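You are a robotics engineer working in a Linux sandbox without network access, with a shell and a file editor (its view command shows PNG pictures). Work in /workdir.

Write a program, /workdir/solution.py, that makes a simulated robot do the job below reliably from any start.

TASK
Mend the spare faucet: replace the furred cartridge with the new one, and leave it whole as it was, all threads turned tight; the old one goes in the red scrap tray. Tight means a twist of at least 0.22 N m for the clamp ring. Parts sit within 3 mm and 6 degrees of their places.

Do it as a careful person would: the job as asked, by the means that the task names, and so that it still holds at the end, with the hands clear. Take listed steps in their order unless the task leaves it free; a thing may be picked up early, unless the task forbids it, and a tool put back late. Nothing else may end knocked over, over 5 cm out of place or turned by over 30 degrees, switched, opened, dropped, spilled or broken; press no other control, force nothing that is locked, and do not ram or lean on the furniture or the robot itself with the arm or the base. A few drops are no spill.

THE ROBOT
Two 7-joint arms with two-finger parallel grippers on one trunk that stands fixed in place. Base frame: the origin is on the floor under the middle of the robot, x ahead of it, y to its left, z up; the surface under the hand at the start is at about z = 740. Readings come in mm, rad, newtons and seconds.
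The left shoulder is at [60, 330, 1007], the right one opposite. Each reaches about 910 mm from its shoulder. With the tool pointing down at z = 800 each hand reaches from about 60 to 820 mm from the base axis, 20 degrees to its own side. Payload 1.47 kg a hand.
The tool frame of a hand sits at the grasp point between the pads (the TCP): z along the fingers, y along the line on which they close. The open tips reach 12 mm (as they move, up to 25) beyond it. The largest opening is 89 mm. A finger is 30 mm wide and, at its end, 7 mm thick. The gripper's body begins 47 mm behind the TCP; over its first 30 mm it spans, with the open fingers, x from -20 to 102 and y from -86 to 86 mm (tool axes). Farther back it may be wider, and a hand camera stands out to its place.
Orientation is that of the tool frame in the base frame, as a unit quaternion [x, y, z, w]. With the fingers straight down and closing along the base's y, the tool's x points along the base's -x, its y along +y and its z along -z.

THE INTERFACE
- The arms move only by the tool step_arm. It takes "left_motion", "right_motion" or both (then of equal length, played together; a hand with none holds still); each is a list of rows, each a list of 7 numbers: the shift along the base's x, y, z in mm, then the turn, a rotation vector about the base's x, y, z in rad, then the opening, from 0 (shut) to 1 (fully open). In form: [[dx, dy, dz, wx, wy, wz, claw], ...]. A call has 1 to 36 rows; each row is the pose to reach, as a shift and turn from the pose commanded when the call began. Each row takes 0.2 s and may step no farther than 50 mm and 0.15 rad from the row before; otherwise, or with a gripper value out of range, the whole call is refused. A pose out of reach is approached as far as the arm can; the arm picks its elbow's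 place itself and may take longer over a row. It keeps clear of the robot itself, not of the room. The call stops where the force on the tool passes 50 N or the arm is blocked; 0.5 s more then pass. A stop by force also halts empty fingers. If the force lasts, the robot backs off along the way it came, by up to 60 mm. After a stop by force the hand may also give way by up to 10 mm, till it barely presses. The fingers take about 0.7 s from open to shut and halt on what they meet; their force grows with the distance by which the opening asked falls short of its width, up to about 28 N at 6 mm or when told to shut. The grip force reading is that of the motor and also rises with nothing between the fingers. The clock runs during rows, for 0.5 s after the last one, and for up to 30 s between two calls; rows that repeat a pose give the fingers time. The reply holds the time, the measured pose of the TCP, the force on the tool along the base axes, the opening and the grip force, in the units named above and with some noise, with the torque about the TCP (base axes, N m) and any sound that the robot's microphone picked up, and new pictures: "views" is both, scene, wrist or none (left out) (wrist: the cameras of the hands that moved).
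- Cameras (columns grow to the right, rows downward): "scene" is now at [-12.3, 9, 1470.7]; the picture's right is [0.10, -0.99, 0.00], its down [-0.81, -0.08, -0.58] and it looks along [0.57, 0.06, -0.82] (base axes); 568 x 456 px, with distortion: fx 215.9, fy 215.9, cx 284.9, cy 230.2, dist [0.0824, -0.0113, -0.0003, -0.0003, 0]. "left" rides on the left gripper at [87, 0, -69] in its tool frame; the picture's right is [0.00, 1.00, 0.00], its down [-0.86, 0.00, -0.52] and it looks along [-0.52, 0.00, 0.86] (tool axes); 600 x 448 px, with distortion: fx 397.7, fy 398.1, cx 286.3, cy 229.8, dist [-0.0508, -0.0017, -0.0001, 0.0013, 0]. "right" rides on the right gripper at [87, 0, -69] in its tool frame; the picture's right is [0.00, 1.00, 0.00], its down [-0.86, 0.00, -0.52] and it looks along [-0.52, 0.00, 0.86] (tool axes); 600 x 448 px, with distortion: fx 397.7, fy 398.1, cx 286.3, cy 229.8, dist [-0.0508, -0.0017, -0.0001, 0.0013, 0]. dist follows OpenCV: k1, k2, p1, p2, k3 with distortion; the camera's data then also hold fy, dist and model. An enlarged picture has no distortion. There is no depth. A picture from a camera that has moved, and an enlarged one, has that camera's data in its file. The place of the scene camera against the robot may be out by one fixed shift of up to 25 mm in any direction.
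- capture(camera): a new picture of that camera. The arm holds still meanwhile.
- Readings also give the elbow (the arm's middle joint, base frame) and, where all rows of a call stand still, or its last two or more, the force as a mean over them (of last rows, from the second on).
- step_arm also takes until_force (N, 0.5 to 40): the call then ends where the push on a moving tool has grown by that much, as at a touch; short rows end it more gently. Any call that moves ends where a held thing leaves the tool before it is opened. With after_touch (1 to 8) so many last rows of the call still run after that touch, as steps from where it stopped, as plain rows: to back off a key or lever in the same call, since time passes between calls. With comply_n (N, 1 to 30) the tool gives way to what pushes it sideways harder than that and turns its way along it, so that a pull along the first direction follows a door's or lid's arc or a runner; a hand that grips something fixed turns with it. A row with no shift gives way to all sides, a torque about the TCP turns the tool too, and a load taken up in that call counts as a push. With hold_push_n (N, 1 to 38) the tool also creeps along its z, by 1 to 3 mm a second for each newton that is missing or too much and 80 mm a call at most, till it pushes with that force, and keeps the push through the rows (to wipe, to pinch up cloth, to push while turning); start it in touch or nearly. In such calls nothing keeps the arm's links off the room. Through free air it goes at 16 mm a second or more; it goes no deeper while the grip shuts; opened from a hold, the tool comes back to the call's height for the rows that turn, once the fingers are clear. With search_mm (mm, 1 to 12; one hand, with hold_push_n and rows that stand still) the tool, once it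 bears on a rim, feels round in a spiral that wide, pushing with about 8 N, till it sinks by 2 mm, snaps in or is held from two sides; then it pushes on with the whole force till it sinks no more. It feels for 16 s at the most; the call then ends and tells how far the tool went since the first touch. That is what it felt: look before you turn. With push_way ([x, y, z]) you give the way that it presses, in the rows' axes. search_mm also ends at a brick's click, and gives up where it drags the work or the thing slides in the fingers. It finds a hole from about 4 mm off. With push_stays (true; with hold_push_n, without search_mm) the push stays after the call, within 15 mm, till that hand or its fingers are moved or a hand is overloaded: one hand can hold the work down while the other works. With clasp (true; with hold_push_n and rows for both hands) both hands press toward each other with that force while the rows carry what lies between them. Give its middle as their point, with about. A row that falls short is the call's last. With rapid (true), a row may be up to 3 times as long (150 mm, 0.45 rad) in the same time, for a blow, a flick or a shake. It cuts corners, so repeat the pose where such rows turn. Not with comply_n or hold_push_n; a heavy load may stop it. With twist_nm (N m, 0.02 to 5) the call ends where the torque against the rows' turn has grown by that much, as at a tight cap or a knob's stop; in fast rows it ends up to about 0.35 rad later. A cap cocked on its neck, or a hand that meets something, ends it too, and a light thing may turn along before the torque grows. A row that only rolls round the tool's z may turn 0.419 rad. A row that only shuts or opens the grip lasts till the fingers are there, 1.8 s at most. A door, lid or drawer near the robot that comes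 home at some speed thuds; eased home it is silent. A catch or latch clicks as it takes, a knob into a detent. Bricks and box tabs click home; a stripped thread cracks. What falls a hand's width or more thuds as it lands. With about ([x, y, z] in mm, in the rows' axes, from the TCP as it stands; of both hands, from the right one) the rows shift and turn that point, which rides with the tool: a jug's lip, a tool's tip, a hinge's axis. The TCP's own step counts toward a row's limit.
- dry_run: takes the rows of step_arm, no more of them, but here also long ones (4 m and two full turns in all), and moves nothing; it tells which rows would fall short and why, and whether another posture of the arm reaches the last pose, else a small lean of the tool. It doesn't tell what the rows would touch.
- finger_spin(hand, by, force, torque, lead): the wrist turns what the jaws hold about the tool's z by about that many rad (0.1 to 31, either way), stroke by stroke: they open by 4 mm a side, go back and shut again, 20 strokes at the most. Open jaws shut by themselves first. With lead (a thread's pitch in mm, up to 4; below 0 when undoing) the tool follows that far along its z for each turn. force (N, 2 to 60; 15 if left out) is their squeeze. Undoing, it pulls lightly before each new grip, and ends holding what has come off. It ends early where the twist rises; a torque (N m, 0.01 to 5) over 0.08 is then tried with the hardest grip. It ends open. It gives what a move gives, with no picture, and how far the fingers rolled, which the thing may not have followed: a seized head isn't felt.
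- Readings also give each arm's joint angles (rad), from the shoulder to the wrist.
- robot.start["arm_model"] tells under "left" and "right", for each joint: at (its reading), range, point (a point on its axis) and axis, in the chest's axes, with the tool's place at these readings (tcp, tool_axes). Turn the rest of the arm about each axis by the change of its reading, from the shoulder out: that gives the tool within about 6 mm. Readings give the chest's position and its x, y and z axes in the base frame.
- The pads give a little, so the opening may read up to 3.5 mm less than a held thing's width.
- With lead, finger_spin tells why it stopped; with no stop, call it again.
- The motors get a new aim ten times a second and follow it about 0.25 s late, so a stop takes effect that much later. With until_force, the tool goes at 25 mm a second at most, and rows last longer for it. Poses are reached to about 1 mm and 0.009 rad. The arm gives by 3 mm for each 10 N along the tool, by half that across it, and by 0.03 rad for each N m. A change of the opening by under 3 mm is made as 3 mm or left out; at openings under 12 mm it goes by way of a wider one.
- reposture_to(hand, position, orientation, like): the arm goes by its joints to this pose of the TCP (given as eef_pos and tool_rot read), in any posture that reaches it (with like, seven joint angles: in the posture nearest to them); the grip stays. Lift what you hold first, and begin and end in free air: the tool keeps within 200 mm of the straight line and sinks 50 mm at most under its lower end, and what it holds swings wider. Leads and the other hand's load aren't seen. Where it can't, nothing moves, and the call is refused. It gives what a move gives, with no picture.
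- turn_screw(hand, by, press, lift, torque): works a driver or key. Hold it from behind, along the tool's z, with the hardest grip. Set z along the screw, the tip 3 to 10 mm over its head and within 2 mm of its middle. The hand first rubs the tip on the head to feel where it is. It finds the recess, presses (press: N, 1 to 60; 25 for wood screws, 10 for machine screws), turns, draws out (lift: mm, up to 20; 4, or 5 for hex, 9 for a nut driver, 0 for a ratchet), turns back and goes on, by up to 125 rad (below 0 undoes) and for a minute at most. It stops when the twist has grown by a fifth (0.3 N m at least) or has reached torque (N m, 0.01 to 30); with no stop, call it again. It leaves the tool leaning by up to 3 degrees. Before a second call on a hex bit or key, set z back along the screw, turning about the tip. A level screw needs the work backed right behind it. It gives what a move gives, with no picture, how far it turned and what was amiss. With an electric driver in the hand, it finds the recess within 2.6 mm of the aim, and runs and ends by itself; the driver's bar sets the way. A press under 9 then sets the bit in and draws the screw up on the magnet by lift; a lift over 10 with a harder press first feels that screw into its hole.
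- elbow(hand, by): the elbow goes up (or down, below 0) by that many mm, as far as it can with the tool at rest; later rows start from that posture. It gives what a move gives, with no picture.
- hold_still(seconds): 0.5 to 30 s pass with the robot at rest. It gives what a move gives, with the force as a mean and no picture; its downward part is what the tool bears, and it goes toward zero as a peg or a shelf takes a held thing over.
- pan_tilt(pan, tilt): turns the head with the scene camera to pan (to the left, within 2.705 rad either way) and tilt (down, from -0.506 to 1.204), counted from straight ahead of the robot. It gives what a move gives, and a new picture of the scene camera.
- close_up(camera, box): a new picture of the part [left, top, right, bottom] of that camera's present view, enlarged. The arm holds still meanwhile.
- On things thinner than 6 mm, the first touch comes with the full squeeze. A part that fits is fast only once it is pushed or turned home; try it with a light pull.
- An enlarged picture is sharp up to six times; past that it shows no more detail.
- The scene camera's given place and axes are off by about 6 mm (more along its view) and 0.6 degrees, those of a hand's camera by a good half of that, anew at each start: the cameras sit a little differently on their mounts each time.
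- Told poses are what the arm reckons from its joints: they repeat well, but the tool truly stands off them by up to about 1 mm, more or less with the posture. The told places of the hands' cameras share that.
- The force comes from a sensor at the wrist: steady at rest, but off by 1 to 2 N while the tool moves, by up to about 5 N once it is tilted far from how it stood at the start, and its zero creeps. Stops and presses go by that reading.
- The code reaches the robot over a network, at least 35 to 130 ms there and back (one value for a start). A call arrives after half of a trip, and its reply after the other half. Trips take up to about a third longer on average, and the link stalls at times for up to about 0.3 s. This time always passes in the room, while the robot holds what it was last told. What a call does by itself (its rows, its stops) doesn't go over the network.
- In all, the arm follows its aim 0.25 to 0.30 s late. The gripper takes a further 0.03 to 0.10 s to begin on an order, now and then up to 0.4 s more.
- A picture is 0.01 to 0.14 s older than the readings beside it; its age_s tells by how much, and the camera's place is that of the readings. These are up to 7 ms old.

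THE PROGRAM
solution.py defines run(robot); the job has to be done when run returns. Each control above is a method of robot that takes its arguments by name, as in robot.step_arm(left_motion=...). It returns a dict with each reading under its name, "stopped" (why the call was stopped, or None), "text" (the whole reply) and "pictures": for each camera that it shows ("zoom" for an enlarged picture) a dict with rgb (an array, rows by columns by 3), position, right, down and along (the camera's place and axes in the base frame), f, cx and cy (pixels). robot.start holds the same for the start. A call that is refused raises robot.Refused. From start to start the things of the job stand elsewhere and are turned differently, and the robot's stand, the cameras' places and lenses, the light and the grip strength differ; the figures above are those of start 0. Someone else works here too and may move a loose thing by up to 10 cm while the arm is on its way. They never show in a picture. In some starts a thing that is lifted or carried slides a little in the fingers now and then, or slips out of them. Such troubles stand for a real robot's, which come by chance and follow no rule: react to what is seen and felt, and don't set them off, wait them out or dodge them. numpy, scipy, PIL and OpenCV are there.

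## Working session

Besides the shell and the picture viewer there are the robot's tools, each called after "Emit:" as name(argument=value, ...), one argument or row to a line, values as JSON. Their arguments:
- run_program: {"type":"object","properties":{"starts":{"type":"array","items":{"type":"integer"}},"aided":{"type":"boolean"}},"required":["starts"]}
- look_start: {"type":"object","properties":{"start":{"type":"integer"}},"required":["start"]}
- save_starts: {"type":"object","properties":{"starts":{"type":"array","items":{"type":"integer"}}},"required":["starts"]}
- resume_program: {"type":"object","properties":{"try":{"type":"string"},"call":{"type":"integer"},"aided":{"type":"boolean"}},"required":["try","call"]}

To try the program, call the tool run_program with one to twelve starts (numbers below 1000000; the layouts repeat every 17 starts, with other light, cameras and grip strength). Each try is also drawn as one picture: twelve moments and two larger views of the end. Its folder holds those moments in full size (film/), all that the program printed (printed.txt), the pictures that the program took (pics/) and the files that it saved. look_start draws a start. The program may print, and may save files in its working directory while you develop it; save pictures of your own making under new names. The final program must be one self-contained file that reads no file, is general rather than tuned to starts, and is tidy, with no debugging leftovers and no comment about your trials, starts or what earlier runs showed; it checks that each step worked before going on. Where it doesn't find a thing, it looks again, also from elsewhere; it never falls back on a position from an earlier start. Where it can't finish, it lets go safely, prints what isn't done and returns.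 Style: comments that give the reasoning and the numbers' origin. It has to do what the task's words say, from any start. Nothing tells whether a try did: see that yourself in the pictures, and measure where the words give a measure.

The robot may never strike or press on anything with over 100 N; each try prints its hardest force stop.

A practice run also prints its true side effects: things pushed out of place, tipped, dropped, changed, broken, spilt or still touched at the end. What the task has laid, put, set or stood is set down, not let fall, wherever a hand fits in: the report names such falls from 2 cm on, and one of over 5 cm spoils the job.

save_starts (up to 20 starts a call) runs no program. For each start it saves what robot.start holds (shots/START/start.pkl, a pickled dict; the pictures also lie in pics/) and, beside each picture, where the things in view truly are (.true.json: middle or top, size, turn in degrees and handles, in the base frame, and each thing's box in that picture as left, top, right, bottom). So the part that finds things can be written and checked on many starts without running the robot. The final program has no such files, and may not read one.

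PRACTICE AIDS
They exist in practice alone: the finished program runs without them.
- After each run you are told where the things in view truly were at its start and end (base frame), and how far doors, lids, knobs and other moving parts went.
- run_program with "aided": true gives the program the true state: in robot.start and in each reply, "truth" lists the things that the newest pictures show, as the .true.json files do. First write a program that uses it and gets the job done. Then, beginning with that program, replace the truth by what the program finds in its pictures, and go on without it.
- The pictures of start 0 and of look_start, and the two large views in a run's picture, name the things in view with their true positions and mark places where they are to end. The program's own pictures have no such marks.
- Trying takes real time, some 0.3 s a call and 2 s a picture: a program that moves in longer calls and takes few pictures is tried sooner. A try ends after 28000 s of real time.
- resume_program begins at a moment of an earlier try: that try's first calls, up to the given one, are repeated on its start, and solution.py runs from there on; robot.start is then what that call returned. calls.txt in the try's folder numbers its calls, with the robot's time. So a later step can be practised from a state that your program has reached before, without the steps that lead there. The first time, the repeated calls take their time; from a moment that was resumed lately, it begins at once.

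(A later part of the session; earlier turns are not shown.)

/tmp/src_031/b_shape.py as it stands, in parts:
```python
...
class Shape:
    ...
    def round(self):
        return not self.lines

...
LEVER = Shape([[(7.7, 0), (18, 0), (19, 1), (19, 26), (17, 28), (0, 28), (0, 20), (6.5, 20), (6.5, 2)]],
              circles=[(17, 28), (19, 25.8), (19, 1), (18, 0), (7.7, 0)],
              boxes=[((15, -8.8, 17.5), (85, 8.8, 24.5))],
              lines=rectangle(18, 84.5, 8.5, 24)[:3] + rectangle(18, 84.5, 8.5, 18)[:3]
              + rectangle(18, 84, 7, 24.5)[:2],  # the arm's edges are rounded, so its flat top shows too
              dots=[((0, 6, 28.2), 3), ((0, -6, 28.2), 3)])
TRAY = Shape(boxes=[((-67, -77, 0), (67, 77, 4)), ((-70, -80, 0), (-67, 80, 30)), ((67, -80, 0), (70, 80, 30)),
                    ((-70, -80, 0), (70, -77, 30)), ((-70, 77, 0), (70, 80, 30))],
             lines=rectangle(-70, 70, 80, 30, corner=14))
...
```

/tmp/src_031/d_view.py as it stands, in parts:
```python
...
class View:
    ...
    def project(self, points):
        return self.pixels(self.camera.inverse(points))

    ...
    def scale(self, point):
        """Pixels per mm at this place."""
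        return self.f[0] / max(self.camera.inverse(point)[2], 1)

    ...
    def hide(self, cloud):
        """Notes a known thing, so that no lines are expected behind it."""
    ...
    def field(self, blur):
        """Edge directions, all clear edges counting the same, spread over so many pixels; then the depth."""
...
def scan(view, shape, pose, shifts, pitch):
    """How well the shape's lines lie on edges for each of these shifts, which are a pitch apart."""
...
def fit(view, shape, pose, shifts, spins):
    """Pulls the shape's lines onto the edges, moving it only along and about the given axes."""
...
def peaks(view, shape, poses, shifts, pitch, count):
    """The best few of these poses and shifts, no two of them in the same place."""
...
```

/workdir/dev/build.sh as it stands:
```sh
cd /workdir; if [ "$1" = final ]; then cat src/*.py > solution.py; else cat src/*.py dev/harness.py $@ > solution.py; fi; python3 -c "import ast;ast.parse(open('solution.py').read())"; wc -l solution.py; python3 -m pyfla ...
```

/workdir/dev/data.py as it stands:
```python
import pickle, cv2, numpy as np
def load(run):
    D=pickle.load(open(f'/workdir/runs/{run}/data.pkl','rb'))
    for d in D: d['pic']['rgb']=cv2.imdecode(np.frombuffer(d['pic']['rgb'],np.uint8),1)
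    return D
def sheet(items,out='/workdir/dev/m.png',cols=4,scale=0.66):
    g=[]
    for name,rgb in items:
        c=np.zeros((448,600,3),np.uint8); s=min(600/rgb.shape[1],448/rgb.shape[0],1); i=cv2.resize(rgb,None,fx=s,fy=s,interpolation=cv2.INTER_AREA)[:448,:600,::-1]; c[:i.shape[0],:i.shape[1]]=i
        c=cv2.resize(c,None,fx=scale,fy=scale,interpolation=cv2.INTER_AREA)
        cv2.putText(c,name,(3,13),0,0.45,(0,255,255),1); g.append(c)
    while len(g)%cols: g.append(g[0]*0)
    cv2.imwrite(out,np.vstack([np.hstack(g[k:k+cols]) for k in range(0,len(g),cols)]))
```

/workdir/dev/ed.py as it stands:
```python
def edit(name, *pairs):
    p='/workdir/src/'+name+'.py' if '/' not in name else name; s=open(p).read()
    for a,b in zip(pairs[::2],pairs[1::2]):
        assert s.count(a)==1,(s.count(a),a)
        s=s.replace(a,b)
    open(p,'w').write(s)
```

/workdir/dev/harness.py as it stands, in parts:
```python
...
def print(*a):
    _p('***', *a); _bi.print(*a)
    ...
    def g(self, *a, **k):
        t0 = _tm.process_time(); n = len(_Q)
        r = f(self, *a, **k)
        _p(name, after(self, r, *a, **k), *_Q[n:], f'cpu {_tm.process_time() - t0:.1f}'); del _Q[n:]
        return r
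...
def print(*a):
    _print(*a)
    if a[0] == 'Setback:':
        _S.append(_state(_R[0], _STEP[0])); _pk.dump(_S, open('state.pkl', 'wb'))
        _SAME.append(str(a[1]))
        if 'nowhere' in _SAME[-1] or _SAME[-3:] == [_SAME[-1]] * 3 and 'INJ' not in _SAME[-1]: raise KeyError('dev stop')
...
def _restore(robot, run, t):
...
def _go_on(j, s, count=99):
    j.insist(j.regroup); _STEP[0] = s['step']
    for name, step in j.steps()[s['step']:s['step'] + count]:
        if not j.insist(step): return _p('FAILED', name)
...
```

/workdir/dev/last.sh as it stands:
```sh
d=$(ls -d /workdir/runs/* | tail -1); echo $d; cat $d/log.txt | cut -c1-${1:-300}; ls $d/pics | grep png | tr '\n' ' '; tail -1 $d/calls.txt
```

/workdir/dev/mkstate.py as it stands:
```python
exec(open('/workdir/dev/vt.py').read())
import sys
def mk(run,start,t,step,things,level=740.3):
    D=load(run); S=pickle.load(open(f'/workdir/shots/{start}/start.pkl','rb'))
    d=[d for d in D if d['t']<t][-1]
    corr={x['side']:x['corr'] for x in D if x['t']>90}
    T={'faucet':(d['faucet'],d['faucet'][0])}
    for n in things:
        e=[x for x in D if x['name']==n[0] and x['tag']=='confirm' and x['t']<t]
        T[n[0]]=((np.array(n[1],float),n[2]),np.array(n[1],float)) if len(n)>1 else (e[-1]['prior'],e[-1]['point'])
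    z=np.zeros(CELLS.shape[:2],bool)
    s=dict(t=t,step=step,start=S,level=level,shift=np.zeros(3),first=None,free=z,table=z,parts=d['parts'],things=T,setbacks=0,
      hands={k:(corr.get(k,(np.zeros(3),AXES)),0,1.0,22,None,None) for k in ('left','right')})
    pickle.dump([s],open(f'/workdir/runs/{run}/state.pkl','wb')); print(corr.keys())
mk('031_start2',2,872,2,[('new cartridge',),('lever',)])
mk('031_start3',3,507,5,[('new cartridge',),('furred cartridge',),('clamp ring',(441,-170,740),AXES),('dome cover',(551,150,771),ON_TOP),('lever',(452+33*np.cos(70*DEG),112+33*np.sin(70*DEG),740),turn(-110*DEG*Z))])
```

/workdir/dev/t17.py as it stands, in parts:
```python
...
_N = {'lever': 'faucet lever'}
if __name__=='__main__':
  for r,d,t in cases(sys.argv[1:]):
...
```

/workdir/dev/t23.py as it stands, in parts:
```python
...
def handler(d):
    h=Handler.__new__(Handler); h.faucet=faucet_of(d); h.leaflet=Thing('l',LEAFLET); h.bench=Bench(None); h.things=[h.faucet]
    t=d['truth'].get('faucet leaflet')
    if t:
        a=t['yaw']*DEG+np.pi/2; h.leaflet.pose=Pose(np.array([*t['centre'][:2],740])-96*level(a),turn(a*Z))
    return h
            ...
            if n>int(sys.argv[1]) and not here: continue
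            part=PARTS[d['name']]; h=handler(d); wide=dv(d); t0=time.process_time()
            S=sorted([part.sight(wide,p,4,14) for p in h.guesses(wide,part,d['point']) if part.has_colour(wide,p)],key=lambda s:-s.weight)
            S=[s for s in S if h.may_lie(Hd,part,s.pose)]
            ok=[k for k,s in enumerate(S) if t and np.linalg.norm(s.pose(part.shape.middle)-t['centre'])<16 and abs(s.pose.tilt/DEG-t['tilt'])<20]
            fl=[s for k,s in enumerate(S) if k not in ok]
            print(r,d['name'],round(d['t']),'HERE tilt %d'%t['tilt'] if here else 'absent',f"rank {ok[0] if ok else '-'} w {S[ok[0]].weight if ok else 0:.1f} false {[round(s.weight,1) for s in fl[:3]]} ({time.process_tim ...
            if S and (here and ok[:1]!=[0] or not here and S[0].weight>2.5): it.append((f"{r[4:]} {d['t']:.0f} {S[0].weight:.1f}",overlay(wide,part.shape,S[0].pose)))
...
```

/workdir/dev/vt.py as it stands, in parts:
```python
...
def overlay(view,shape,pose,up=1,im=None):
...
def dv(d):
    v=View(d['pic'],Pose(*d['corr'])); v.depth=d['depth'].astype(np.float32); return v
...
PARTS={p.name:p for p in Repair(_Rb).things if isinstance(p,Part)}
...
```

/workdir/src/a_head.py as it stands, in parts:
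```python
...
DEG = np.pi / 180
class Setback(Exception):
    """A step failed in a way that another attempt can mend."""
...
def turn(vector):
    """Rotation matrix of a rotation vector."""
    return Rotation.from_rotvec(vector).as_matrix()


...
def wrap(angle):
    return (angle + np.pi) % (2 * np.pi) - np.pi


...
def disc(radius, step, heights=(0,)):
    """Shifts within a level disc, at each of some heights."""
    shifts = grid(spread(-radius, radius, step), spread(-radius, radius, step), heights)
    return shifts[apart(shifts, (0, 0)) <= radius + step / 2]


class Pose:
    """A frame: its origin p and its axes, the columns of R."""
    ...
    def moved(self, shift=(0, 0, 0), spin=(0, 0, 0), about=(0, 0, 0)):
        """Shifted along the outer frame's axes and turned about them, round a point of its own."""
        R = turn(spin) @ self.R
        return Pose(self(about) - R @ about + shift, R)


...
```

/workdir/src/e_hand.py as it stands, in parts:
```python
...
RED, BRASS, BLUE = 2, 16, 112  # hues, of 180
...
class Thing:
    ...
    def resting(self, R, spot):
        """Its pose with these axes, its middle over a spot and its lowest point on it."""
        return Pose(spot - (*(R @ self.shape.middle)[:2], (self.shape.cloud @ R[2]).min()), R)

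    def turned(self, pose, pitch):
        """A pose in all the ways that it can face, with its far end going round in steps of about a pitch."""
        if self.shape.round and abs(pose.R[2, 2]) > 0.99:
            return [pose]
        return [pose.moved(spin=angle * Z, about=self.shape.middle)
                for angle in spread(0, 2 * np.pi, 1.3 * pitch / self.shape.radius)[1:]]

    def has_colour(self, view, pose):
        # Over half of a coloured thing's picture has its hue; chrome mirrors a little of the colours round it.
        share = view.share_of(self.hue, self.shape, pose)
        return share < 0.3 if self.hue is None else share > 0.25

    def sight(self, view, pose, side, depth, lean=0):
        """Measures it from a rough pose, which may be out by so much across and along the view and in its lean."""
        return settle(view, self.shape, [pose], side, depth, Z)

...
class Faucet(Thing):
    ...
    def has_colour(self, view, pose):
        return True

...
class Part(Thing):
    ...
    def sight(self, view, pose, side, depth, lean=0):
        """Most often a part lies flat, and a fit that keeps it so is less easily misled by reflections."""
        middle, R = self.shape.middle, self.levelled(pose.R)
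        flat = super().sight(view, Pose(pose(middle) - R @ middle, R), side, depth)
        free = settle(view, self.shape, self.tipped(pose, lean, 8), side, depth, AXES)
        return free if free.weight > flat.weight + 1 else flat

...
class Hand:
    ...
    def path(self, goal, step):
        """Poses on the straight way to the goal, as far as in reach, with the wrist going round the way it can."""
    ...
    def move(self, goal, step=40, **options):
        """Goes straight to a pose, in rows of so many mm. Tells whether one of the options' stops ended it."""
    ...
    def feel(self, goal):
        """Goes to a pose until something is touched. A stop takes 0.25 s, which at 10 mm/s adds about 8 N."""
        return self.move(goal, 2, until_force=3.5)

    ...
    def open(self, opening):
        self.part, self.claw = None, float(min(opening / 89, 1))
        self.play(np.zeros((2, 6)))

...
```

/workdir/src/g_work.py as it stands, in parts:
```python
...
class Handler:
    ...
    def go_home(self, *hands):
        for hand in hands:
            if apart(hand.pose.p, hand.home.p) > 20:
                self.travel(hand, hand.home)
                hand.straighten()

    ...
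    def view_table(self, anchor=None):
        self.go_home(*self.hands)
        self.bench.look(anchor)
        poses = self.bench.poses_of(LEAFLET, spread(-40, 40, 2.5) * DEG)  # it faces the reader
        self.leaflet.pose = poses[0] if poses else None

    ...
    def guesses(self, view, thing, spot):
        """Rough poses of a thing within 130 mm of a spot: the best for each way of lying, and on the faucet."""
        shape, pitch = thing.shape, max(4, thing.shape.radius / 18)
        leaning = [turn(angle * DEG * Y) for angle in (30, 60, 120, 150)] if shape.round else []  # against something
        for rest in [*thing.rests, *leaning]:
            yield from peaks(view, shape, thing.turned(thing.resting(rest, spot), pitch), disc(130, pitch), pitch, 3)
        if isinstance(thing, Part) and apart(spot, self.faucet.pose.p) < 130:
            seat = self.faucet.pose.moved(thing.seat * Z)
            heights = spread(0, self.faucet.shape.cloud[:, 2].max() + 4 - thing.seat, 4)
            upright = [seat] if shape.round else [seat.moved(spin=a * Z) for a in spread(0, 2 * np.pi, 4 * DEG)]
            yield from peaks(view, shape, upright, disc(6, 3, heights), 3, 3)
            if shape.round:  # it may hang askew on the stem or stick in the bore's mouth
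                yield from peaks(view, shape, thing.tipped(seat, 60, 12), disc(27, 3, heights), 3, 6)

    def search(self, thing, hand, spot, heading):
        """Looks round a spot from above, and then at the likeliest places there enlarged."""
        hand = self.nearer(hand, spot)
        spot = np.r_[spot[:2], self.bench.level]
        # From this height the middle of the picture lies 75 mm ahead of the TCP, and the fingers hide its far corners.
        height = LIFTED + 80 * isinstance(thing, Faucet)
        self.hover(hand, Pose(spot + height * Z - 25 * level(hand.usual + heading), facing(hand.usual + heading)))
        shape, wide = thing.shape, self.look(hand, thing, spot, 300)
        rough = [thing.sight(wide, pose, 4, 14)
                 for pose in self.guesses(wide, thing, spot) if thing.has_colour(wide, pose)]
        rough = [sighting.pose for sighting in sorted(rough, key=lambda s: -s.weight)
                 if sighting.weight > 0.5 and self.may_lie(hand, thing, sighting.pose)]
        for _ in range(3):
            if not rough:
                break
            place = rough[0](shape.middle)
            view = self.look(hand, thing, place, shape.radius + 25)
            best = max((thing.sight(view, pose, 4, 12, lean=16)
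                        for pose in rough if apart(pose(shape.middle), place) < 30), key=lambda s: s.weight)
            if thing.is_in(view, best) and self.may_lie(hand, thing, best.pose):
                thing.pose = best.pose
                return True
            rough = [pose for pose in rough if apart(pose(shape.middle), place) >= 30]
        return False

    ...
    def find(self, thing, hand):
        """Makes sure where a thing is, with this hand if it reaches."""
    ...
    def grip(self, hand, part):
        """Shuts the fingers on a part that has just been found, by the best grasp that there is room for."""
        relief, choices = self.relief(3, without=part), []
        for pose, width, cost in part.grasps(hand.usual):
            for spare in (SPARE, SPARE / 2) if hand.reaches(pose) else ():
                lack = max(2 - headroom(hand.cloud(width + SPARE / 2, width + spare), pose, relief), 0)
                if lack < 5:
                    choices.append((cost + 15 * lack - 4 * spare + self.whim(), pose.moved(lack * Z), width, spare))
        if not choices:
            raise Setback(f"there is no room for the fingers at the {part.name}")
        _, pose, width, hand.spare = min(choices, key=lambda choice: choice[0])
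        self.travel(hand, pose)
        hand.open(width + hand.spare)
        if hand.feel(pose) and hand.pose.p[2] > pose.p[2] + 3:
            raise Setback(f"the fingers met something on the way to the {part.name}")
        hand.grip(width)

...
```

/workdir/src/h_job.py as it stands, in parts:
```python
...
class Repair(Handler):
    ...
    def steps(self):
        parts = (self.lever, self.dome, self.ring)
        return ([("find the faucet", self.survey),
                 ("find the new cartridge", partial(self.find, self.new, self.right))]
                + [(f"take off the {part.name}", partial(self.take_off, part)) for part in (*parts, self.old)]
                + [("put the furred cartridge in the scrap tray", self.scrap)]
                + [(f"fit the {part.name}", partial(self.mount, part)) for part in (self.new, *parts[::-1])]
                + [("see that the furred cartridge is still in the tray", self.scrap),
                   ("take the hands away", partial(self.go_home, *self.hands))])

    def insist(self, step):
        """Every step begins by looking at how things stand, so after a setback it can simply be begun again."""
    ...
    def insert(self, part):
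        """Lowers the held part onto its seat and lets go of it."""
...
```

View /workdir/dev/m.png

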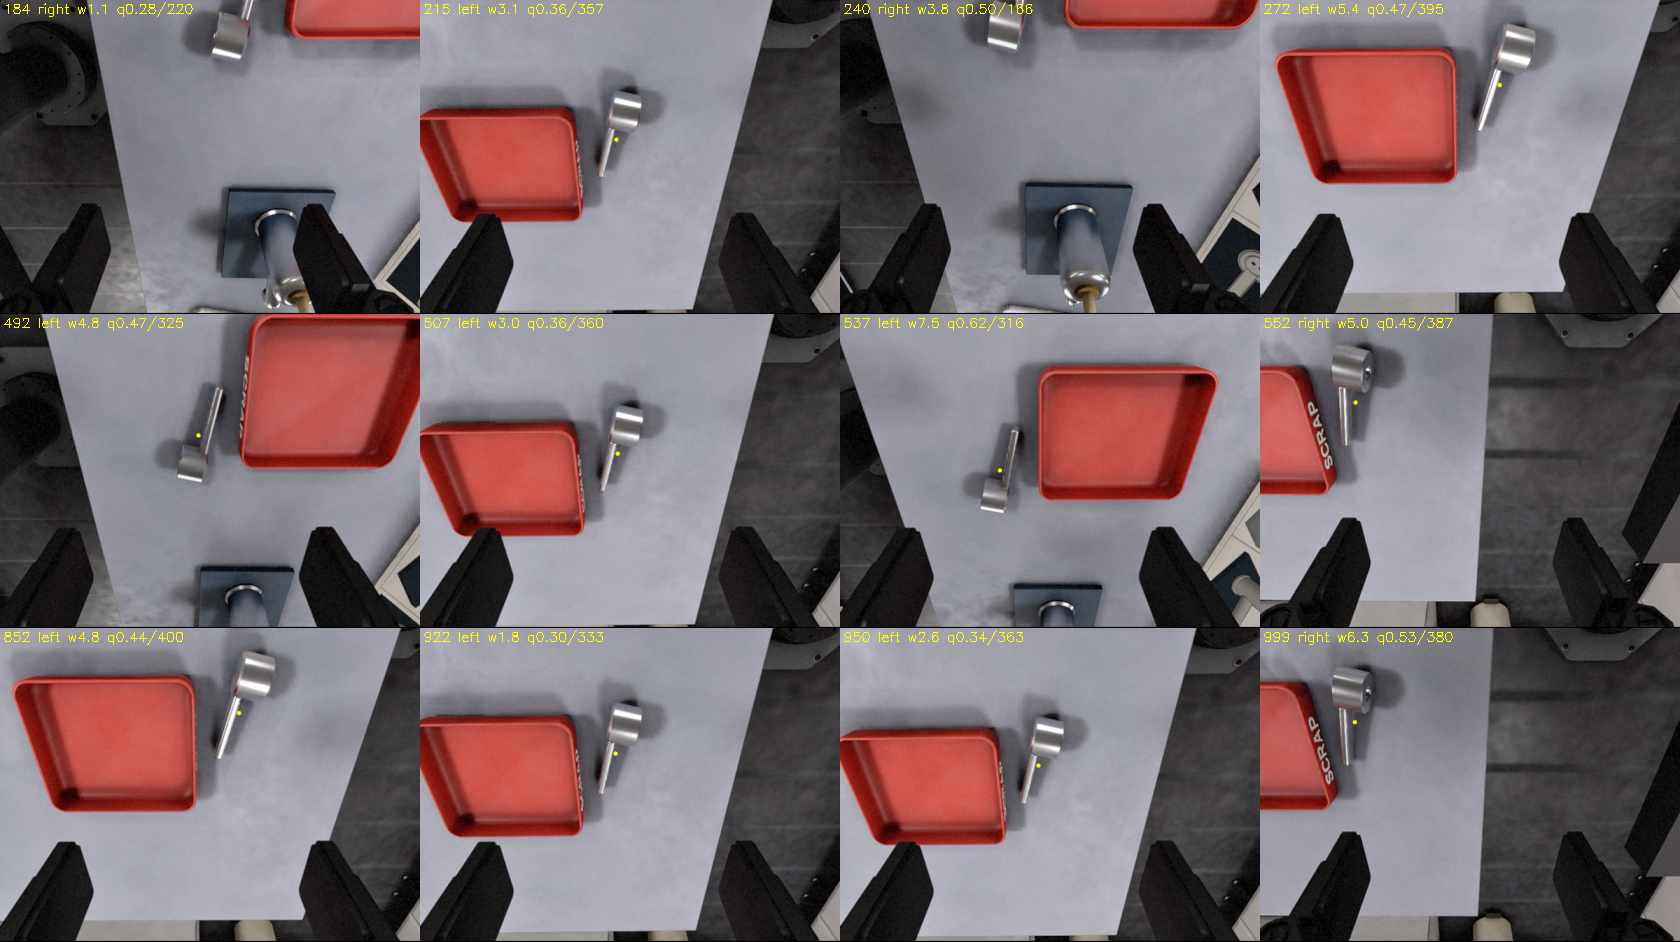

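```bash
cd /workdir; cat > dev/t29.py <<'E'
exec(open('/workdir/dev/vt.py').read())
D=load('031_start2'); it=[]; L=PARTS['lever']
for t in (215,272,492,507,537,552,852,922,950,999):
    d=[d for d in D if abs(d['t']-t)<0.6 and d['tag']=='search'][0]; v=dv(d); T=d['truth']['faucet lever']
    pk=peaks(v,LEVER,L.turned(L.resting(L.rests[3],d['point']),4),disc(130,4),4,30)
    sc=[scan(v,LEVER,p,np.zeros((1,3)),4)[0] for p in pk]
    ok=[k for k,p in enumerate(pk) if np.linalg.norm(p(LEVER.middle)-T['centre'])<10 and abs(wrap(p.yaw-77*DEG))<0.2]
    print(t,ok,np.round([sc[k] for k in ok],2),np.round(sc[:3]+sc[-1:],2),[round(L.sight(v,pk[k],4,14).weight,1) for k in ok], 'colour ok', sum(L.has_colour(v,p) for p in pk[:(ok or [0])[0]]))
    if t in (215,272,537,552):
        im=(255*(v.rgb/255.)**0.7).astype(np.uint8)
        for p in pk[:5]: overlay(v,LEVER,p,1,im)
        it.append((str(t),im)); f=v.field(0.55*4*v.scale(d['point']))
        it.append(('field',cv2.cvtColor(np.dstack([np.arctan2(f[...,1],f[...,0])*180/np.pi%360/2,255+0*f[...,0],np.clip(np.hypot(f[...,0],f[...,1])*900,0,255)]).astype(np.uint8),cv2.COLOR_HSV2RGB)))
sheet(it,cols=4,scale=0.7)
E
python3 dev/t29.py
```

```text
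215 [1] [0.36] [0.49 0.36 0.62 0.26] [np.float64(0.9)] colour ok 0
272 [7] [0.36] [0.86 0.55 0.37 0.44] [np.float64(5.5)] colour ok 3
492 [] [] [0.46 0.45 0.39 0.29] [] colour ok 0
507 [18] [0.33] [0.53 0.56 0.26 0.45] [np.float64(1.4)] colour ok 9
537 [] [] [0.41 0.47 0.85 0.12] [] colour ok 0
552 [11] [0.3] [0.16 0.37 0.31 0.15] [np.float64(4.5)] colour ok 11
852 [5] [0.41] [0.76 0.68 0.28 0.37] [np.float64(6.1)] colour ok 1
922 [4, 19] [0.28 0.47] [0.31 0.34 0.41 0.21] [np.float64(5.1), np.float64(1.1)] colour ok 1
950 [5] [0.3] [0.34 0.38 0.4  0.34] [np.float64(4.7)] colour ok 1
999 [] [] [0.39 0.48 0.31 0.14] [] colour ok 0
```

View /workdir/dev/m.png

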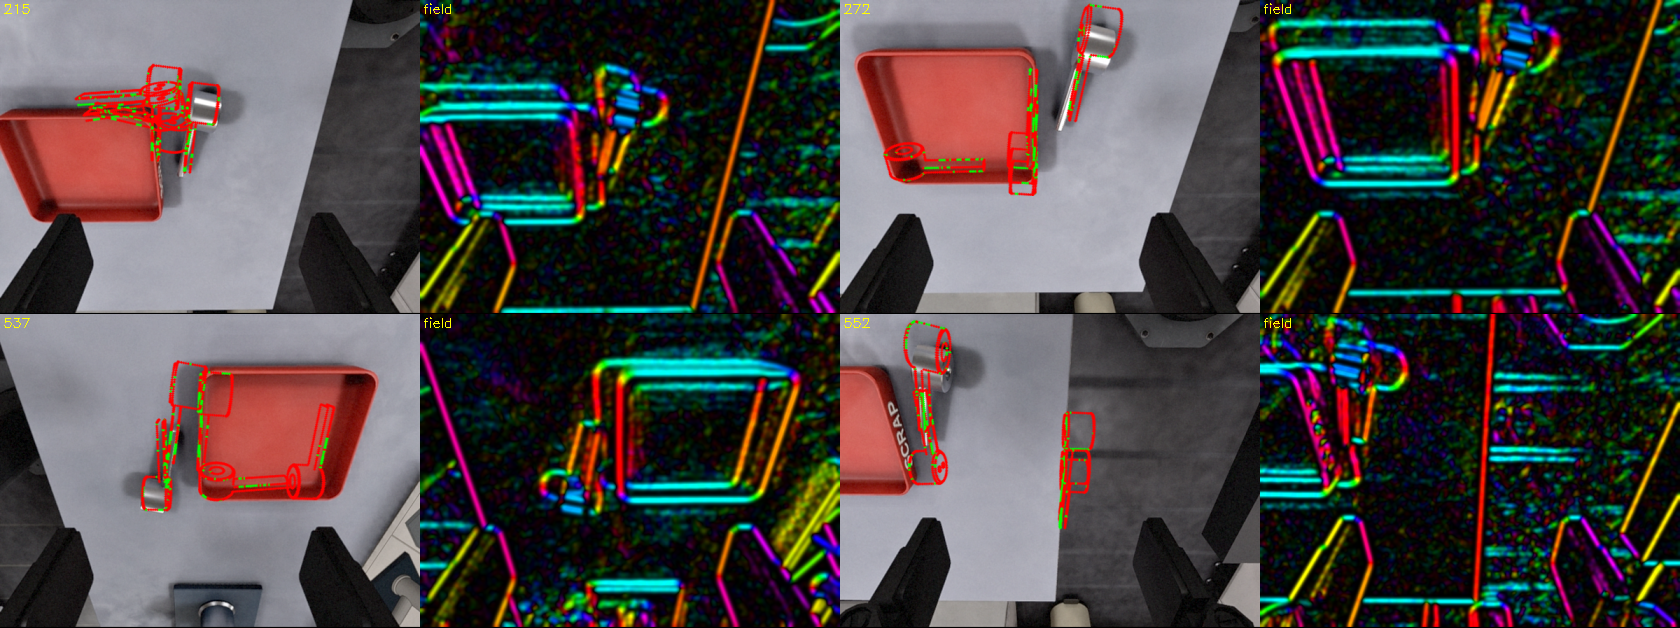

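```bash
cd /workdir; cat > /tmp/e6.py <<'E'
import sys; sys.path.insert(0,'dev')
from ed import edit
edit('g_work','''            yield from peaks(view, shape, thing.turned(thing.resting(rest, spot), pitch), disc(130, pitch), pitch, 3)
''','''            poses = thing.turned(thing.resting(rest, spot), pitch)
            found = peaks(view, shape, poses, disc(130, pitch), pitch, 20)
            yield from [pose for pose in found if thing.has_colour(view, pose)][:3 if shape.round else 6]
''','''        rough = [thing.sight(wide, pose, 4, 14)
                 for pose in self.guesses(wide, thing, spot) if thing.has_colour(wide, pose)]
''','''        rough = [thing.sight(wide, pose, 4, 14) for pose in self.guesses(wide, thing, spot)]
''','''        if hand.feel(pose) and hand.pose.p[2] > pose.p[2] + 3:
            raise Setback(f"the fingers met something on the way to the {part.name}")
''','''        if hand.feel(pose):  # a low rim beside the part still leaves enough of it between the fingers
            if hand.pose.p[2] > pose.p[2] + 8:
                raise Setback(f"the fingers met something on the way to the {part.name}")
            hand.move(hand.pose.moved(3 * Z))
''')
edit('h_job','''                 ("find the new cartridge", partial(self.find, self.new, self.right))]
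''','''                 ("find the scrap tray", partial(self.find, self.tray, self.left)),
                 ("find the new cartridge", partial(self.find, self.new, self.right))]
''')
s=open('dev/t23.py').read()
s=s.replace("    t=d['truth'].get('faucet leaflet')\n","""    t=d['truth'].get('scrap tray')
    if t: h.things.append(Thing('t',TRAY,RED,pose=Pose((*t['top'][:2],740),turn(t['yaw']*DEG*Z))))
    t=d['truth'].get('faucet leaflet')
""").replace("t0=time.process_time()\n","t0=time.process_time()\n            for o in h.things[1:]: wide.hide(o.pose(TRAY.cloud))\n").replace(" if part.has_colour(wide,p)]","]").replace("[round(s.weight,1) for","[round(float(s.weight),1) for")
open('dev/t23.py','w').write(s)
E
python3 /tmp/e6.py; cd dev; (timeout 550 python3 t23.py 0 031_start2 > /tmp/a.txt &  timeout 550 python3 t23.py 0 031_start3 025_start0 025_start3 > /tmp/b.txt; wait); cat /tmp/a.txt /tmp/b.txt | cut -c5-
```

```text
start2 lever 138 HERE tilt 0 rank 0 w 7.3 false [4.6, 4.4, 4.1] (8.3s)
start2 lever 184 HERE tilt 89 rank 3 w 0.4 false [1.8, 0.9, 0.7] (8.2s)
start2 lever 195 HERE tilt 89 rank 0 w 6.1 false [0.5, 0.4, 0.4] (8.3s)
start2 lever 215 HERE tilt 89 rank 1 w 2.5 false [3.6, 1.0, 1.0] (7.9s)
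start2 lever 240 HERE tilt 89 rank 14 w -1.7 false [1.0, 0.5, -0.4] (8.1s)
start2 lever 272 HERE tilt 89 rank 0 w 5.5 false [1.9, 0.1, -0.1] (7.6s)
start2 lever 285 HERE tilt 89 rank 0 w 5.3 false [0.2, 0.0, 0.0] (7.7s)
start2 lever 465 HERE tilt 89 rank 0 w 5.7 false [3.6, 2.8, 0.6] (8.0s)
start2 lever 492 HERE tilt 89 rank 2 w 0.9 false [1.9, 1.5, 0.6] (7.8s)
start2 lever 507 HERE tilt 89 rank 0 w 3.1 false [0.6, 0.5, -0.1] (7.9s)
start2 lever 537 HERE tilt 89 rank 9 w -0.6 false [4.4, 1.0, 0.1] (7.5s)
start2 lever 552 HERE tilt 89 rank - w 0.0 false [1.6, 1.5, 1.0] (7.8s)
start2 lever 560 HERE tilt 89 rank - w 0.0 false [0.8, 0.8, 0.6] (8.1s)
start2 lever 815 HERE tilt 89 rank 1 w 3.7 false [4.1, 1.5, 0.8] (7.8s)
start2 lever 852 HERE tilt 89 rank 0 w 6.1 false [1.8, 1.7, 1.6] (8.0s)
start2 lever 864 HERE tilt 89 rank 0 w 2.3 false [0.4, -0.0, -0.1] (7.7s)
start2 lever 922 HERE tilt 89 rank 0 w 5.1 false [2.3, 1.4, 0.7] (7.8s)
start2 lever 932 HERE tilt 89 rank 0 w 3.2 false [2.6, 0.6, 0.6] (7.6s)
start2 lever 950 HERE tilt 89 rank 0 w 4.7 false [1.8, 1.1, 0.8] (7.9s)
start2 lever 983 HERE tilt 89 rank 0 w 2.1 false [1.7, 1.7, 0.6] (7.6s)
start2 lever 999 HERE tilt 89 rank 0 w 3.8 false [2.8, 2.1, 1.2] (7.8s)
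start2 lever 1006 HERE tilt 89 rank 4 w 0.3 false [0.9, 0.8, 0.6] (7.9s)
start2 lever 1268 HERE tilt 89 rank 0 w 4.3 false [1.6, 0.8, 0.2] (7.4s)
start2 lever 1376 HERE tilt 89 rank - w 0.0 false [0.9, 0.9, 0.3] (7.1s)
start2 lever 1393 HERE tilt 89 rank 0 w 5.7 false [-0.1, -0.1, -0.1] (7.9s)
start2 lever 1409 HERE tilt 89 rank 0 w 1.2 false [0.6, 0.6, 0.5] (7.7s)
start3 dome cover 176 HERE tilt 180 rank 0 w 10.2 false [5.3, 3.4, 3.4] (5.8s)
start3 clamp ring 306 HERE tilt 0 rank 0 w 6.4 false [1.3, 0.7, 0.6] (3.9s)
start3 clamp ring 362 HERE tilt 0 rank 0 w 6.6 false [-0.2] (3.9s)
start3 furred cartridge 456 HERE tilt 0 rank 0 w 6.6 false [1.7, 1.5, 1.4] (5.1s)
start3 furred cartridge 500 HERE tilt 90 rank 0 w 4.9 false [1.2, 1.1, 1.0] (6.0s)
start0 furred cartridge 357 HERE tilt 0 rank 0 w 5.2 false [0.9, 0.7, 0.7] (3.8s)
start0 new cartridge 460 HERE tilt 90 rank 0 w 4.3 false [1.3, 0.9, 0.7] (3.9s)
start0 new cartridge 511 HERE tilt 90 rank 0 w 3.7 false [1.2, 0.9, 0.9] (4.0s)
start0 clamp ring 664 HERE tilt 0 rank 0 w 9.7 false [4.4, 4.1, 2.4] (2.8s)
start0 clamp ring 711 HERE tilt 0 rank 0 w 9.1 false [6.0, 2.8, 2.4] (2.6s)
start0 clamp ring 754 HERE tilt 0 rank 0 w 9.1 false [5.7, 4.5, 2.5] (2.6s)
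start3 dome cover 172 HERE tilt 49 rank 0 w 5.7 false [3.2, 2.4, 1.9] (5.4s)
start3 dome cover 179 HERE tilt 49 rank 0 w 8.3 false [6.3, 1.5, 1.4] (5.6s)
```

```bash
cd /workdir; sed -i "s/2,872,2,/2,872,3,/; s/3,507,5,/3,507,6,/" dev/mkstate.py; python3 dev/mkstate.py; cat > dev/x4.py <<'E'


def experiment(robot):
    j, s = _restore(robot, '031_start2', 872)
    j.lever.pose = None; j.lever.spot = np.array([530, 130, 760.])
    j.view_table(anchor=j.faucet); j.find(j.tray, j.left)
    _go_on(j, s, 1)
    j.insist(partial(j.mount, j.lever)); j.go_home(*j.hands)
E
bash dev/build.sh dev/x4.py
```

```text
dict_keys(['right', 'left'])
dict_keys(['right'])
1598 solution.py
```

Emit:
resume_program(
  try="031_start2",
  call=372,
  aided=true,
)

```text
start 2: the program ran to its end; ended at 1675 s after 363 calls; force stops 0; side effects: none; picture: runs/033_start2/film.png
truly, at the start (base frame, mm): spare faucet middle [630.0, -94.0, 790.0], turned -91.0 degrees; new cartridge middle [593.0, -342.0, 783.0], turned -105.0 degrees; dome cover middle [631.0, -59.0, 844.0], turned -91.0 degrees; faucet lever middle [630.0, -92.0, 878.0], turned -91.0 degrees; scrap tray top [681.0, 249.0, 744.0], turned -90.0 degrees
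truly, at the end (base frame, mm): spare faucet middle [630.0, -94.0, 790.0], turned -91.0 degrees; new cartridge middle [593.0, -342.0, 783.0], turned -105.0 degrees; dome cover middle [631.0, -59.0, 844.0], turned -91.0 degrees; faucet lever middle [488.0, -205.0, 755.0], turned 88.0 degrees; furred cartridge middle [631.0, -59.0, 845.0], turned -91.0 degrees; scrap tray top [681.0, 249.0, 744.0], turned -90.0 degrees; white parts tray middle [592.0, -383.0, 747.0], turned -105.0 degrees
Setback: something is in the way under the lever
Setback: there is no room for the fingers at the lever
Setback: the lever didn't touch down where it should
Setback: the lever didn't touch down where it should
Setback: there is no room for the fingers at the lever
Setback: there is no room for the fingers at the lever
Setback: there is no room for the fingers at the lever
EXC 
  File "solution.py", line 1569, in print
    if 'nowhere' in _SAME[-1] or _SAME[-3:] == [_SAME[-1]] * 3 and 'INJ' not in _SAME[-1]: raise KeyError('dev stop')
                                                                                           ^^^^^^^^^^^^^^^^^^^^^^^^^^
KeyError: 'dev stop'
```

```bash
cd /workdir; bash dev/last.sh 190 | grep -v png
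```

```text
/workdir/runs/033_start2
[885] search scrap tray at [703.5 250. ] 0 True err [-1.7 -0.2 -3.6] yaw 0.1 0.76/326 cpu 1.8
[889] confirm scrap tray True [680.2 248.4 740.4] err [-0.8 -0.6  0.4] yaw 0.1 q [ 0.4  0.6 -0.4] 0.87/326 cpu 0.2
[905] confirm faucet True [631.9 -59.2 740.5] err [ 1.3 -0.2  0.5] tilt 0.0/0 yaw 0.0 q [0.1 0.6 0.5] 0.63/793 cpu 0.4
[908] search lever at [530. 130.] 0 False  0.38/329 0.15/306!c0.01 0.23/316!c0.00 cpu 9.6
[923] search lever at [530. 130.] 3 True err [ 2.1 -0.7  1.3] tilt 92.4/89 yaw 0.7 0.54/278 cpu 8.7
[940] confirm lever True [538.3 182.1 760.3] err [0.2 0.6 1.3] tilt 90.0/89 yaw 2.1 q [0.6 1.1 0.4] 0.39/354 cpu 0.2
[962] grip left lever at [570.  232.4 768. ] hd 259 lean 0 w 8.0 spare 11.0 cpu 0.1
[969] *** Setback: something is in the way under the lever
[978] measure lever False tcp-in-part [54.  14.4 21.6] lean 89.9 err [ 0.3  6.6 17.1] tilt 90.1/88 yaw 0.0 0.54/76!c0.00 0.54/76!c0.00 cpu 1.0
[984] set_down left at [507.9  82.9 809.3] cpu 1.0
[1000] confirm lever True [488.4   8.4 741.1] err [  1.9 -11.7 -17.9] tilt 90.0/89 yaw 0.9 q [0.3 0.6 0.5] 0.52/284 0.50/288 0.58/296 0.55/286 cpu 0.8
[1000] *** Setback: there is no room for the fingers at the lever
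[1029] confirm lever False   q [ 0.7  0.5 -0. ] 0.31/280!c0.00 0.29/282!c0.00 cpu 0.4
[1037] confirm faucet True [631.7 -58.9 741. ] err [1.1 0.1 1. ] tilt 0.0/0 yaw 0.0 q [0.2 0.6 0.3] 0.63/799 cpu 0.4
[1039] search lever at [501.9  41.3] 0 False  0.41/301 0.25/288!c0.02 cpu 9.0
[1054] search lever at [501.9  41.3] 3 True err [  0.3   3.8 -16.3] tilt 90.0/89 yaw -0.7 0.50/270 cpu 9.0
[1075] confirm lever False   q [ 0.8  0.6 -0.1] 0.35/307!c0.00 0.50/253 cpu 0.4
[1093] search lever at [562.3 194.9] 0 False  0.17/423!c0.06 cpu 7.8
[1110] search lever at [506.1  40. ] 0 True err [-0.   3.7 -1. ] tilt 91.1/89 yaw 0.1 0.53/278 cpu 10.3
[1128] confirm lever True [487.5  19.8 756.4] err [ 1.4 -0.4 -2.6] tilt 90.0/89 yaw 0.1 q [ 0.9  0.5 -0.3] 0.68/289 0.35/290!c0.00 0.40/270 cpu 0.7
[1143] grip right lever at [508.8  75.9 767.3] hd -90 lean 0 w 8.0 spare 22 cpu 0.1
[1147] measure lever True tcp-in-part [47.  11.6 20.8] lean 89.0 err [ 2.5 11.5 -1.6] tilt 88.6/90 yaw 0.7 0.58/90 0.58/90 cpu 1.1
[1159] *** Setback: the lever didn't touch down where it should
[1166] measure lever True tcp-in-part [47.8  9.  21. ] lean 89.2 err [ 1.5 12.1 -5.3] tilt 90.0/91 yaw 0.8 0.69/67 0.69/67 cpu 1.0
[1176] *** Setback: the lever didn't touch down where it should
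[1184] measure lever False tcp-in-part [47.8  9.  21. ] lean 89.2 err [ 1.7 10.  -7.2] tilt 89.7/90 yaw 0.0 0.51/86!c0.00 0.51/86!c0.00 cpu 1.0
[1196] set_down right at [528.8  83.9 806.3] cpu 1.1
[1220] confirm lever False   q [ 1.1  0.6 -0.5] 0.19/291!c0.00 0.18/305!c0.01 cpu 0.5
[1228] confirm faucet True [631.9 -59.3 740.9] err [ 1.3 -0.3  0.9] tilt 0.0/0 yaw 0.0 q [ 0.5  0.6 -0. ] 0.63/796 cpu 0.4
[1230] search lever at [523.3  69.4] 0 False  0.27/354!c0.00 cpu 9.3
[1245] search lever at [523.3  69.4] 3 True err [ 1.5 -0.9  1.1] tilt 90.0/89 yaw -0.1 0.52/388 cpu 8.8
[1259] confirm lever True [493.6  31.4 755.4] err [ 0.7 -2.5 -3.6] tilt 90.0/89 yaw 0.6 q [0.7 0.6 0. ] 0.45/346 0.43/346 cpu 0.5
[1268] grip right lever at [507.   27.3 768.1] hd -107 lean 0 w 28.1 spare 22 cpu 0.1
[1276] measure lever True tcp-in-part [-1.9  9.8 13.7] lean 90.1 err [ 1.2 -1.2  0.5] tilt 90.0/89 yaw -0.6 0.58/263 0.58/263 cpu 1.1
[1285] set_down right at [ 479.5 -203.2  802.8] cpu 1.2
[1296] confirm lever True [ 466.5 -201.8  758.4] err [ 2.6 -0.1 -0.6] tilt 90.0/89 yaw -1.2 q [ 0.7  0.1 -0.3] 0.64/291 0.32/296!c0.00 0.50/283 0.45/273 0.42/288 0.48/267 cpu 1.3
[1310] grip right lever at [ 488.1 -146.3  767.9] hd -90 lean 0 w 8.0 spare 22 cpu 0.1
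[1313] measure lever False tcp-in-part [54.  16.2 21.4] lean 89.9 err [ 1.  -0.3 -0.8] tilt 90.0/90 yaw -0.2 0.44/62!c0.00 0.44/62!c0.00 cpu 1.0
[1313] hand_over False cpu 1.1
[1315] measure lever False tcp-in-part [54.  16.2 21.4] lean 89.9 err [ 0.4 -0.3 -1. ] tilt 90.0/90 yaw -0.2 0.42/55!c0.00 0.42/55!c0.00 cpu 1.0
[1322] set_down right at [ 497.2 -157.5  798.1] cpu 1.1
[1332] confirm lever False   q [ 0.5  0.2 -0.2] 0.36/295!c0.00 0.49/265 0.32/296!c0.00 cpu 0.7
[1340] confirm faucet True [631.8 -59.  741.2] err [1.3 0.1 1.2] tilt 0.0/0 yaw 0.1 q [0.4 0.6 0.1] 0.64/790 cpu 0.4
[1343] search lever at [ 489.6 -178.1] 0 True err [ 1.5 15.2 14.7] tilt 90.0/89 yaw 0.9 0.45/317 cpu 8.9
[1353] confirm lever True [ 478.5 -198.   771.3] err [-0.4 16.1 12.3] tilt 90.0/89 yaw 6.7 q [0.3 0.1 0.1] 0.39/310 cpu 0.2
[1360] grip right lever at [ 492.8 -140.6  778.7] hd -83 lean 0 w 8.0 spare 22 cpu 0.1
[1363] measure lever True tcp-in-part [41.7 11.  21.5] lean 91.8 err [-3.5 32.7 11.6] tilt 91.8/90 yaw -2.0 0.57/98 0.57/98 cpu 1.1
[1363] hand_over False cpu 1.1
[1366] measure lever False tcp-in-part [41.7 11.  21.5] lean 91.8 err [-0.3 34.9  2.1] tilt 89.9/88 yaw -1.0 0.43/121!c0.00 0.43/121!c0.00 cpu 1.0
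[1373] set_down right at [ 497.2 -170.7  810.1] cpu 1.1
[1383] confirm lever False   q [ 0.5  0.1 -0.1] 0.15/310!c0.00 0.19/272!c0.00 cpu 0.5
[1390] confirm faucet True [631.9 -59.4 740.4] err [ 1.3 -0.4  0.4] tilt 0.0/0 yaw -0.0 q [0.3 0.6 0.2] 0.64/797 cpu 0.4
[1393] search lever at [ 490.  -179.7] 0 False  0.50/310 0.28/289!c0.00 cpu 10.7
[1409] search lever at [ 490.  -179.7] 3 True err [ 1.3 -7.1 -9.2] tilt 90.0/89 yaw -0.6 0.46/293 cpu 9.3
[1430] confirm lever False   q [ 0.3  0.1 -0. ] 0.28/312!c0.00 0.26/274!c0.00 cpu 0.5
[1445] search lever at [564.4 195.4] 0 False  cpu 6.8
[1458] search lever at [ 494.6 -218.2] 0 False  0.49/307 0.20/467!c0.00 0.28/291!c0.00 cpu 12.4
[1471] search lever at [ 450. -200.] 0 True err [ 1.1 -0.7  0.9] tilt 90.0/89 yaw -0.7 0.41/364 cpu 9.3
[1488] confirm lever False   q [ 0.4  0.1 -0.2] 0.42/285 0.30/317!c0.00 0.35/272!c0.00 cpu 0.7
[1496] search lever at [ 600. -200.] 0 True err [ 1.2 -0.1  0.4] tilt 90.0/89 yaw -1.2 0.45/415 cpu 8.7
[1507] confirm lever True [ 474.8 -249.8  740.2] err [  2.4 -12.8 -18.9] tilt 90.0/89 yaw -0.9 q [ 0.3  0.1 -0. ] 0.41/301 0.56/301 0.52/314 cpu 0.6
[1507] *** Setback: there is no room for the fingers at the lever
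[1527] confirm lever True [ 474.5 -248.3  743. ] err [  1.9 -11.2 -16.1] tilt 90.0/89 yaw -0.4 q [ 0.3  0.2 -0.1] 0.59/304 cpu 0.2
[1527] *** Setback: there is no room for the fingers at the lever
[1551] confirm lever False   q [ 0.5  0.2 -0.3] 0.37/282!c0.00 0.36/272!c0.00 cpu 0.5
[1559] confirm faucet True [631.7 -59.2 740.6] err [ 1.1 -0.2  0.6] tilt 0.0/0 yaw 0.0 q [0.4 0.6 0. ] 0.63/787 cpu 0.4
[1562] search lever at [ 489.9 -216.2] 0 True err [ -2.2  -7.5 -16.1] tilt 90.0/89 yaw 4.3 0.45/282 cpu 9.5
[1579] confirm lever False   q [ 0.6  0.2 -0.3] 0.28/282!c0.00 0.39/260!c0.00 cpu 0.5
[1581] search lever at [ 485.8 -212.5] 3 True err [ 1.3 -8.9  0.3] tilt 90.0/89 yaw -1.2 0.44/280 cpu 10.1
[1603] confirm lever False   q [ 0.8  0.1 -0.5] 0.38/293!c0.00 0.27/274!c0.00 cpu 0.6
[1620] search lever at [564.2 195.1] 0 False  0.22/248!c0.02 cpu 8.3
[1634] search lever at [ 494.6 -218.2] 0 True err [  1.1 -22.4  28.1] tilt 89.3/89 yaw 0.9 0.64/231 cpu 11.6
[1653] confirm lever False   q [ 0.3  0.  -0. ] 0.25/311!c0.00 0.21/297!c0.00 cpu 0.5
[1660] search lever at [ 450. -200.] 0 True err [ 1.9 -0.8  2.7] tilt 81.5/89 yaw 2.5 0.46/293 cpu 12.5
[1674] confirm lever True [ 472.6 -248.2  741.6] err [  1.3 -11.7 -17.5] tilt 90.0/89 yaw -2.9 q [ 0.4  0.1 -0.1] 0.48/298 0.42/263 0.55/301 0.39/307 cpu 1.1
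[1674] *** Setback: there is no room for the fingers at the lever
[1674] EXC Traceback (most recent call last):
  File "solution.py", line 1242, in insist
    step()
    ~~~~^^
  File "solution.py", line 1446, in mount
    self.fetch(self.right, part, self.holds_well)
    ~~~~~~~~~~^^^^^^^^^^^^^^^^^^^^^^^^^^^^^^^^^^^
  File "solution.py", line 1353, in fetch
    holder = self.take(hand, part)
  File "solution.py", line 1337, in take
    self.grip(hand, part)
    ~~~~~~~~~^^^^^^^^^^^^
  File "solution.py", line 1501, in g
    r = f(self, *a, **k)
  File "solution.py", line 1095, in grip
    raise Setback(f"there is no room for the fingers at the {part.name}")
<run_path>.Setback: there is no room for the fingers at the lever

During handling of the above exception, another exception occurred:

Traceback (most recent call last):
  File "solution.py", line 1541, in run
    (globals().get('experiment') or _run)(robot)
    ~~~~~~~~~~~~~~~~~~~~~~~~~~~~~~~~~~~~~^^^^^^^
  File "solution.py", line 1598, in experiment
    j.insist(partial(j.mount, j.lever)); j.go_home(*j.hands)
    ~~~~~~~~^^^^^^^^^^^^^^^^^^^^^^^^^^^
  File "solution.py", line 1560, in _ins
    r = _insist(self, step); _STEP[0] += 1
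  File "solution.py", line 1245, in insist
    print("Setback:", setback)
    ~~~~~^^^^^^^^^^^^^^^^^^^^^
  File "solution.py", line 1569, in print
    if 'nowhere' in _SAME[-1] or _SAME[-3:] == [_SAME[-1]] * 3 and 'INJ' not in _SAME[-1]: raise KeyError('dev stop')
                                                                                           ^^^^^^^^^^^^^^^^^^^^^^^^^^
KeyError: 'dev stop'

[1674] END cpu 242.604360616
```

```bash
cd /workdir; cat > dev/t30.py <<'E'
exec(open('/workdir/dev/vt.py').read())
D=load('033_start2'); it=[]; L=PARTS['lever']; m=LEVER.middle
def true_pose(T,sg=1):
    R=turn(T['yaw']*DEG*Z)@turn(6.4*DEG*Y)@turn(sg*89*DEG*X); return Pose(np.array(T['centre'])-R@m,R)
if __name__=='__main__':
  for t in (1000,1296,1353,1383,1430,1527):
    d=[d for d in D if abs(d['t']-t)<0.6 and d['tag']=='confirm'][-1]; v=dv(d); T=d['truth']['faucet lever']
    P=true_pose(T); s=L.sight(v,Pose(*d['prior']),8,6); g=fit(v,LEVER,P.moved((1.2,0,0)),AXES[:2],Z)
    print(t,s.pose(m)-T['centre'],s.pose.R[2],g.pose(m)-T['centre'])
    c=v.project(P(m)).astype(int)
    for name,im in ((f'{t}',cv2.resize((255*(v.rgb/255.)**0.75).astype(np.uint8),None,fx=1.3,fy=1.3)),(f'got {s.weight:.1f}',overlay(v,LEVER,s.pose,1.3)),(f'true {g.weight:.1f}',overlay(v,LEVER,g.pose,1.3))):
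        x,y=(c*1.3).astype(int); im=cv2.copyMakeBorder(im,300,300,300,300,0)[y+300-230:y+300+230,x+300-90:x+300+90,::-1].copy(); cv2.putText(im,name,(3,13),0,0.5,(0,255,255)); it.append(im)
  cv2.imwrite('dev/m.png',np.vstack([np.hstack(it[:9]),np.hstack(it[9:])]))
E
python3 dev/t30.py
```

```text
1000 [  1.94 -11.66 -17.88] [-0.12  0.99  0.  ] [ 0.94 -0.68  0.  ]
1296 [ 2.63 -0.1  -0.64] [-0.12  0.99  0.  ] [ 1.87 -0.09  0.  ]
1353 [-0.4  16.14 12.3 ] [-0.12  0.99  0.  ] [ 1.11 -0.56  0.  ]
1383 [ 5.56 25.74 13.73] [-0.12  0.99 -0.  ] [ 0.67 -0.77  0.  ]
1430 [-1.47 -7.64 -8.23] [-0.12  0.99  0.  ] [ 1.31 -0.86  0.  ]
1527 [  1.89 -11.19 -16.07] [-0.12  0.99  0.  ] [ 0.84 -0.98  0.  ]
```

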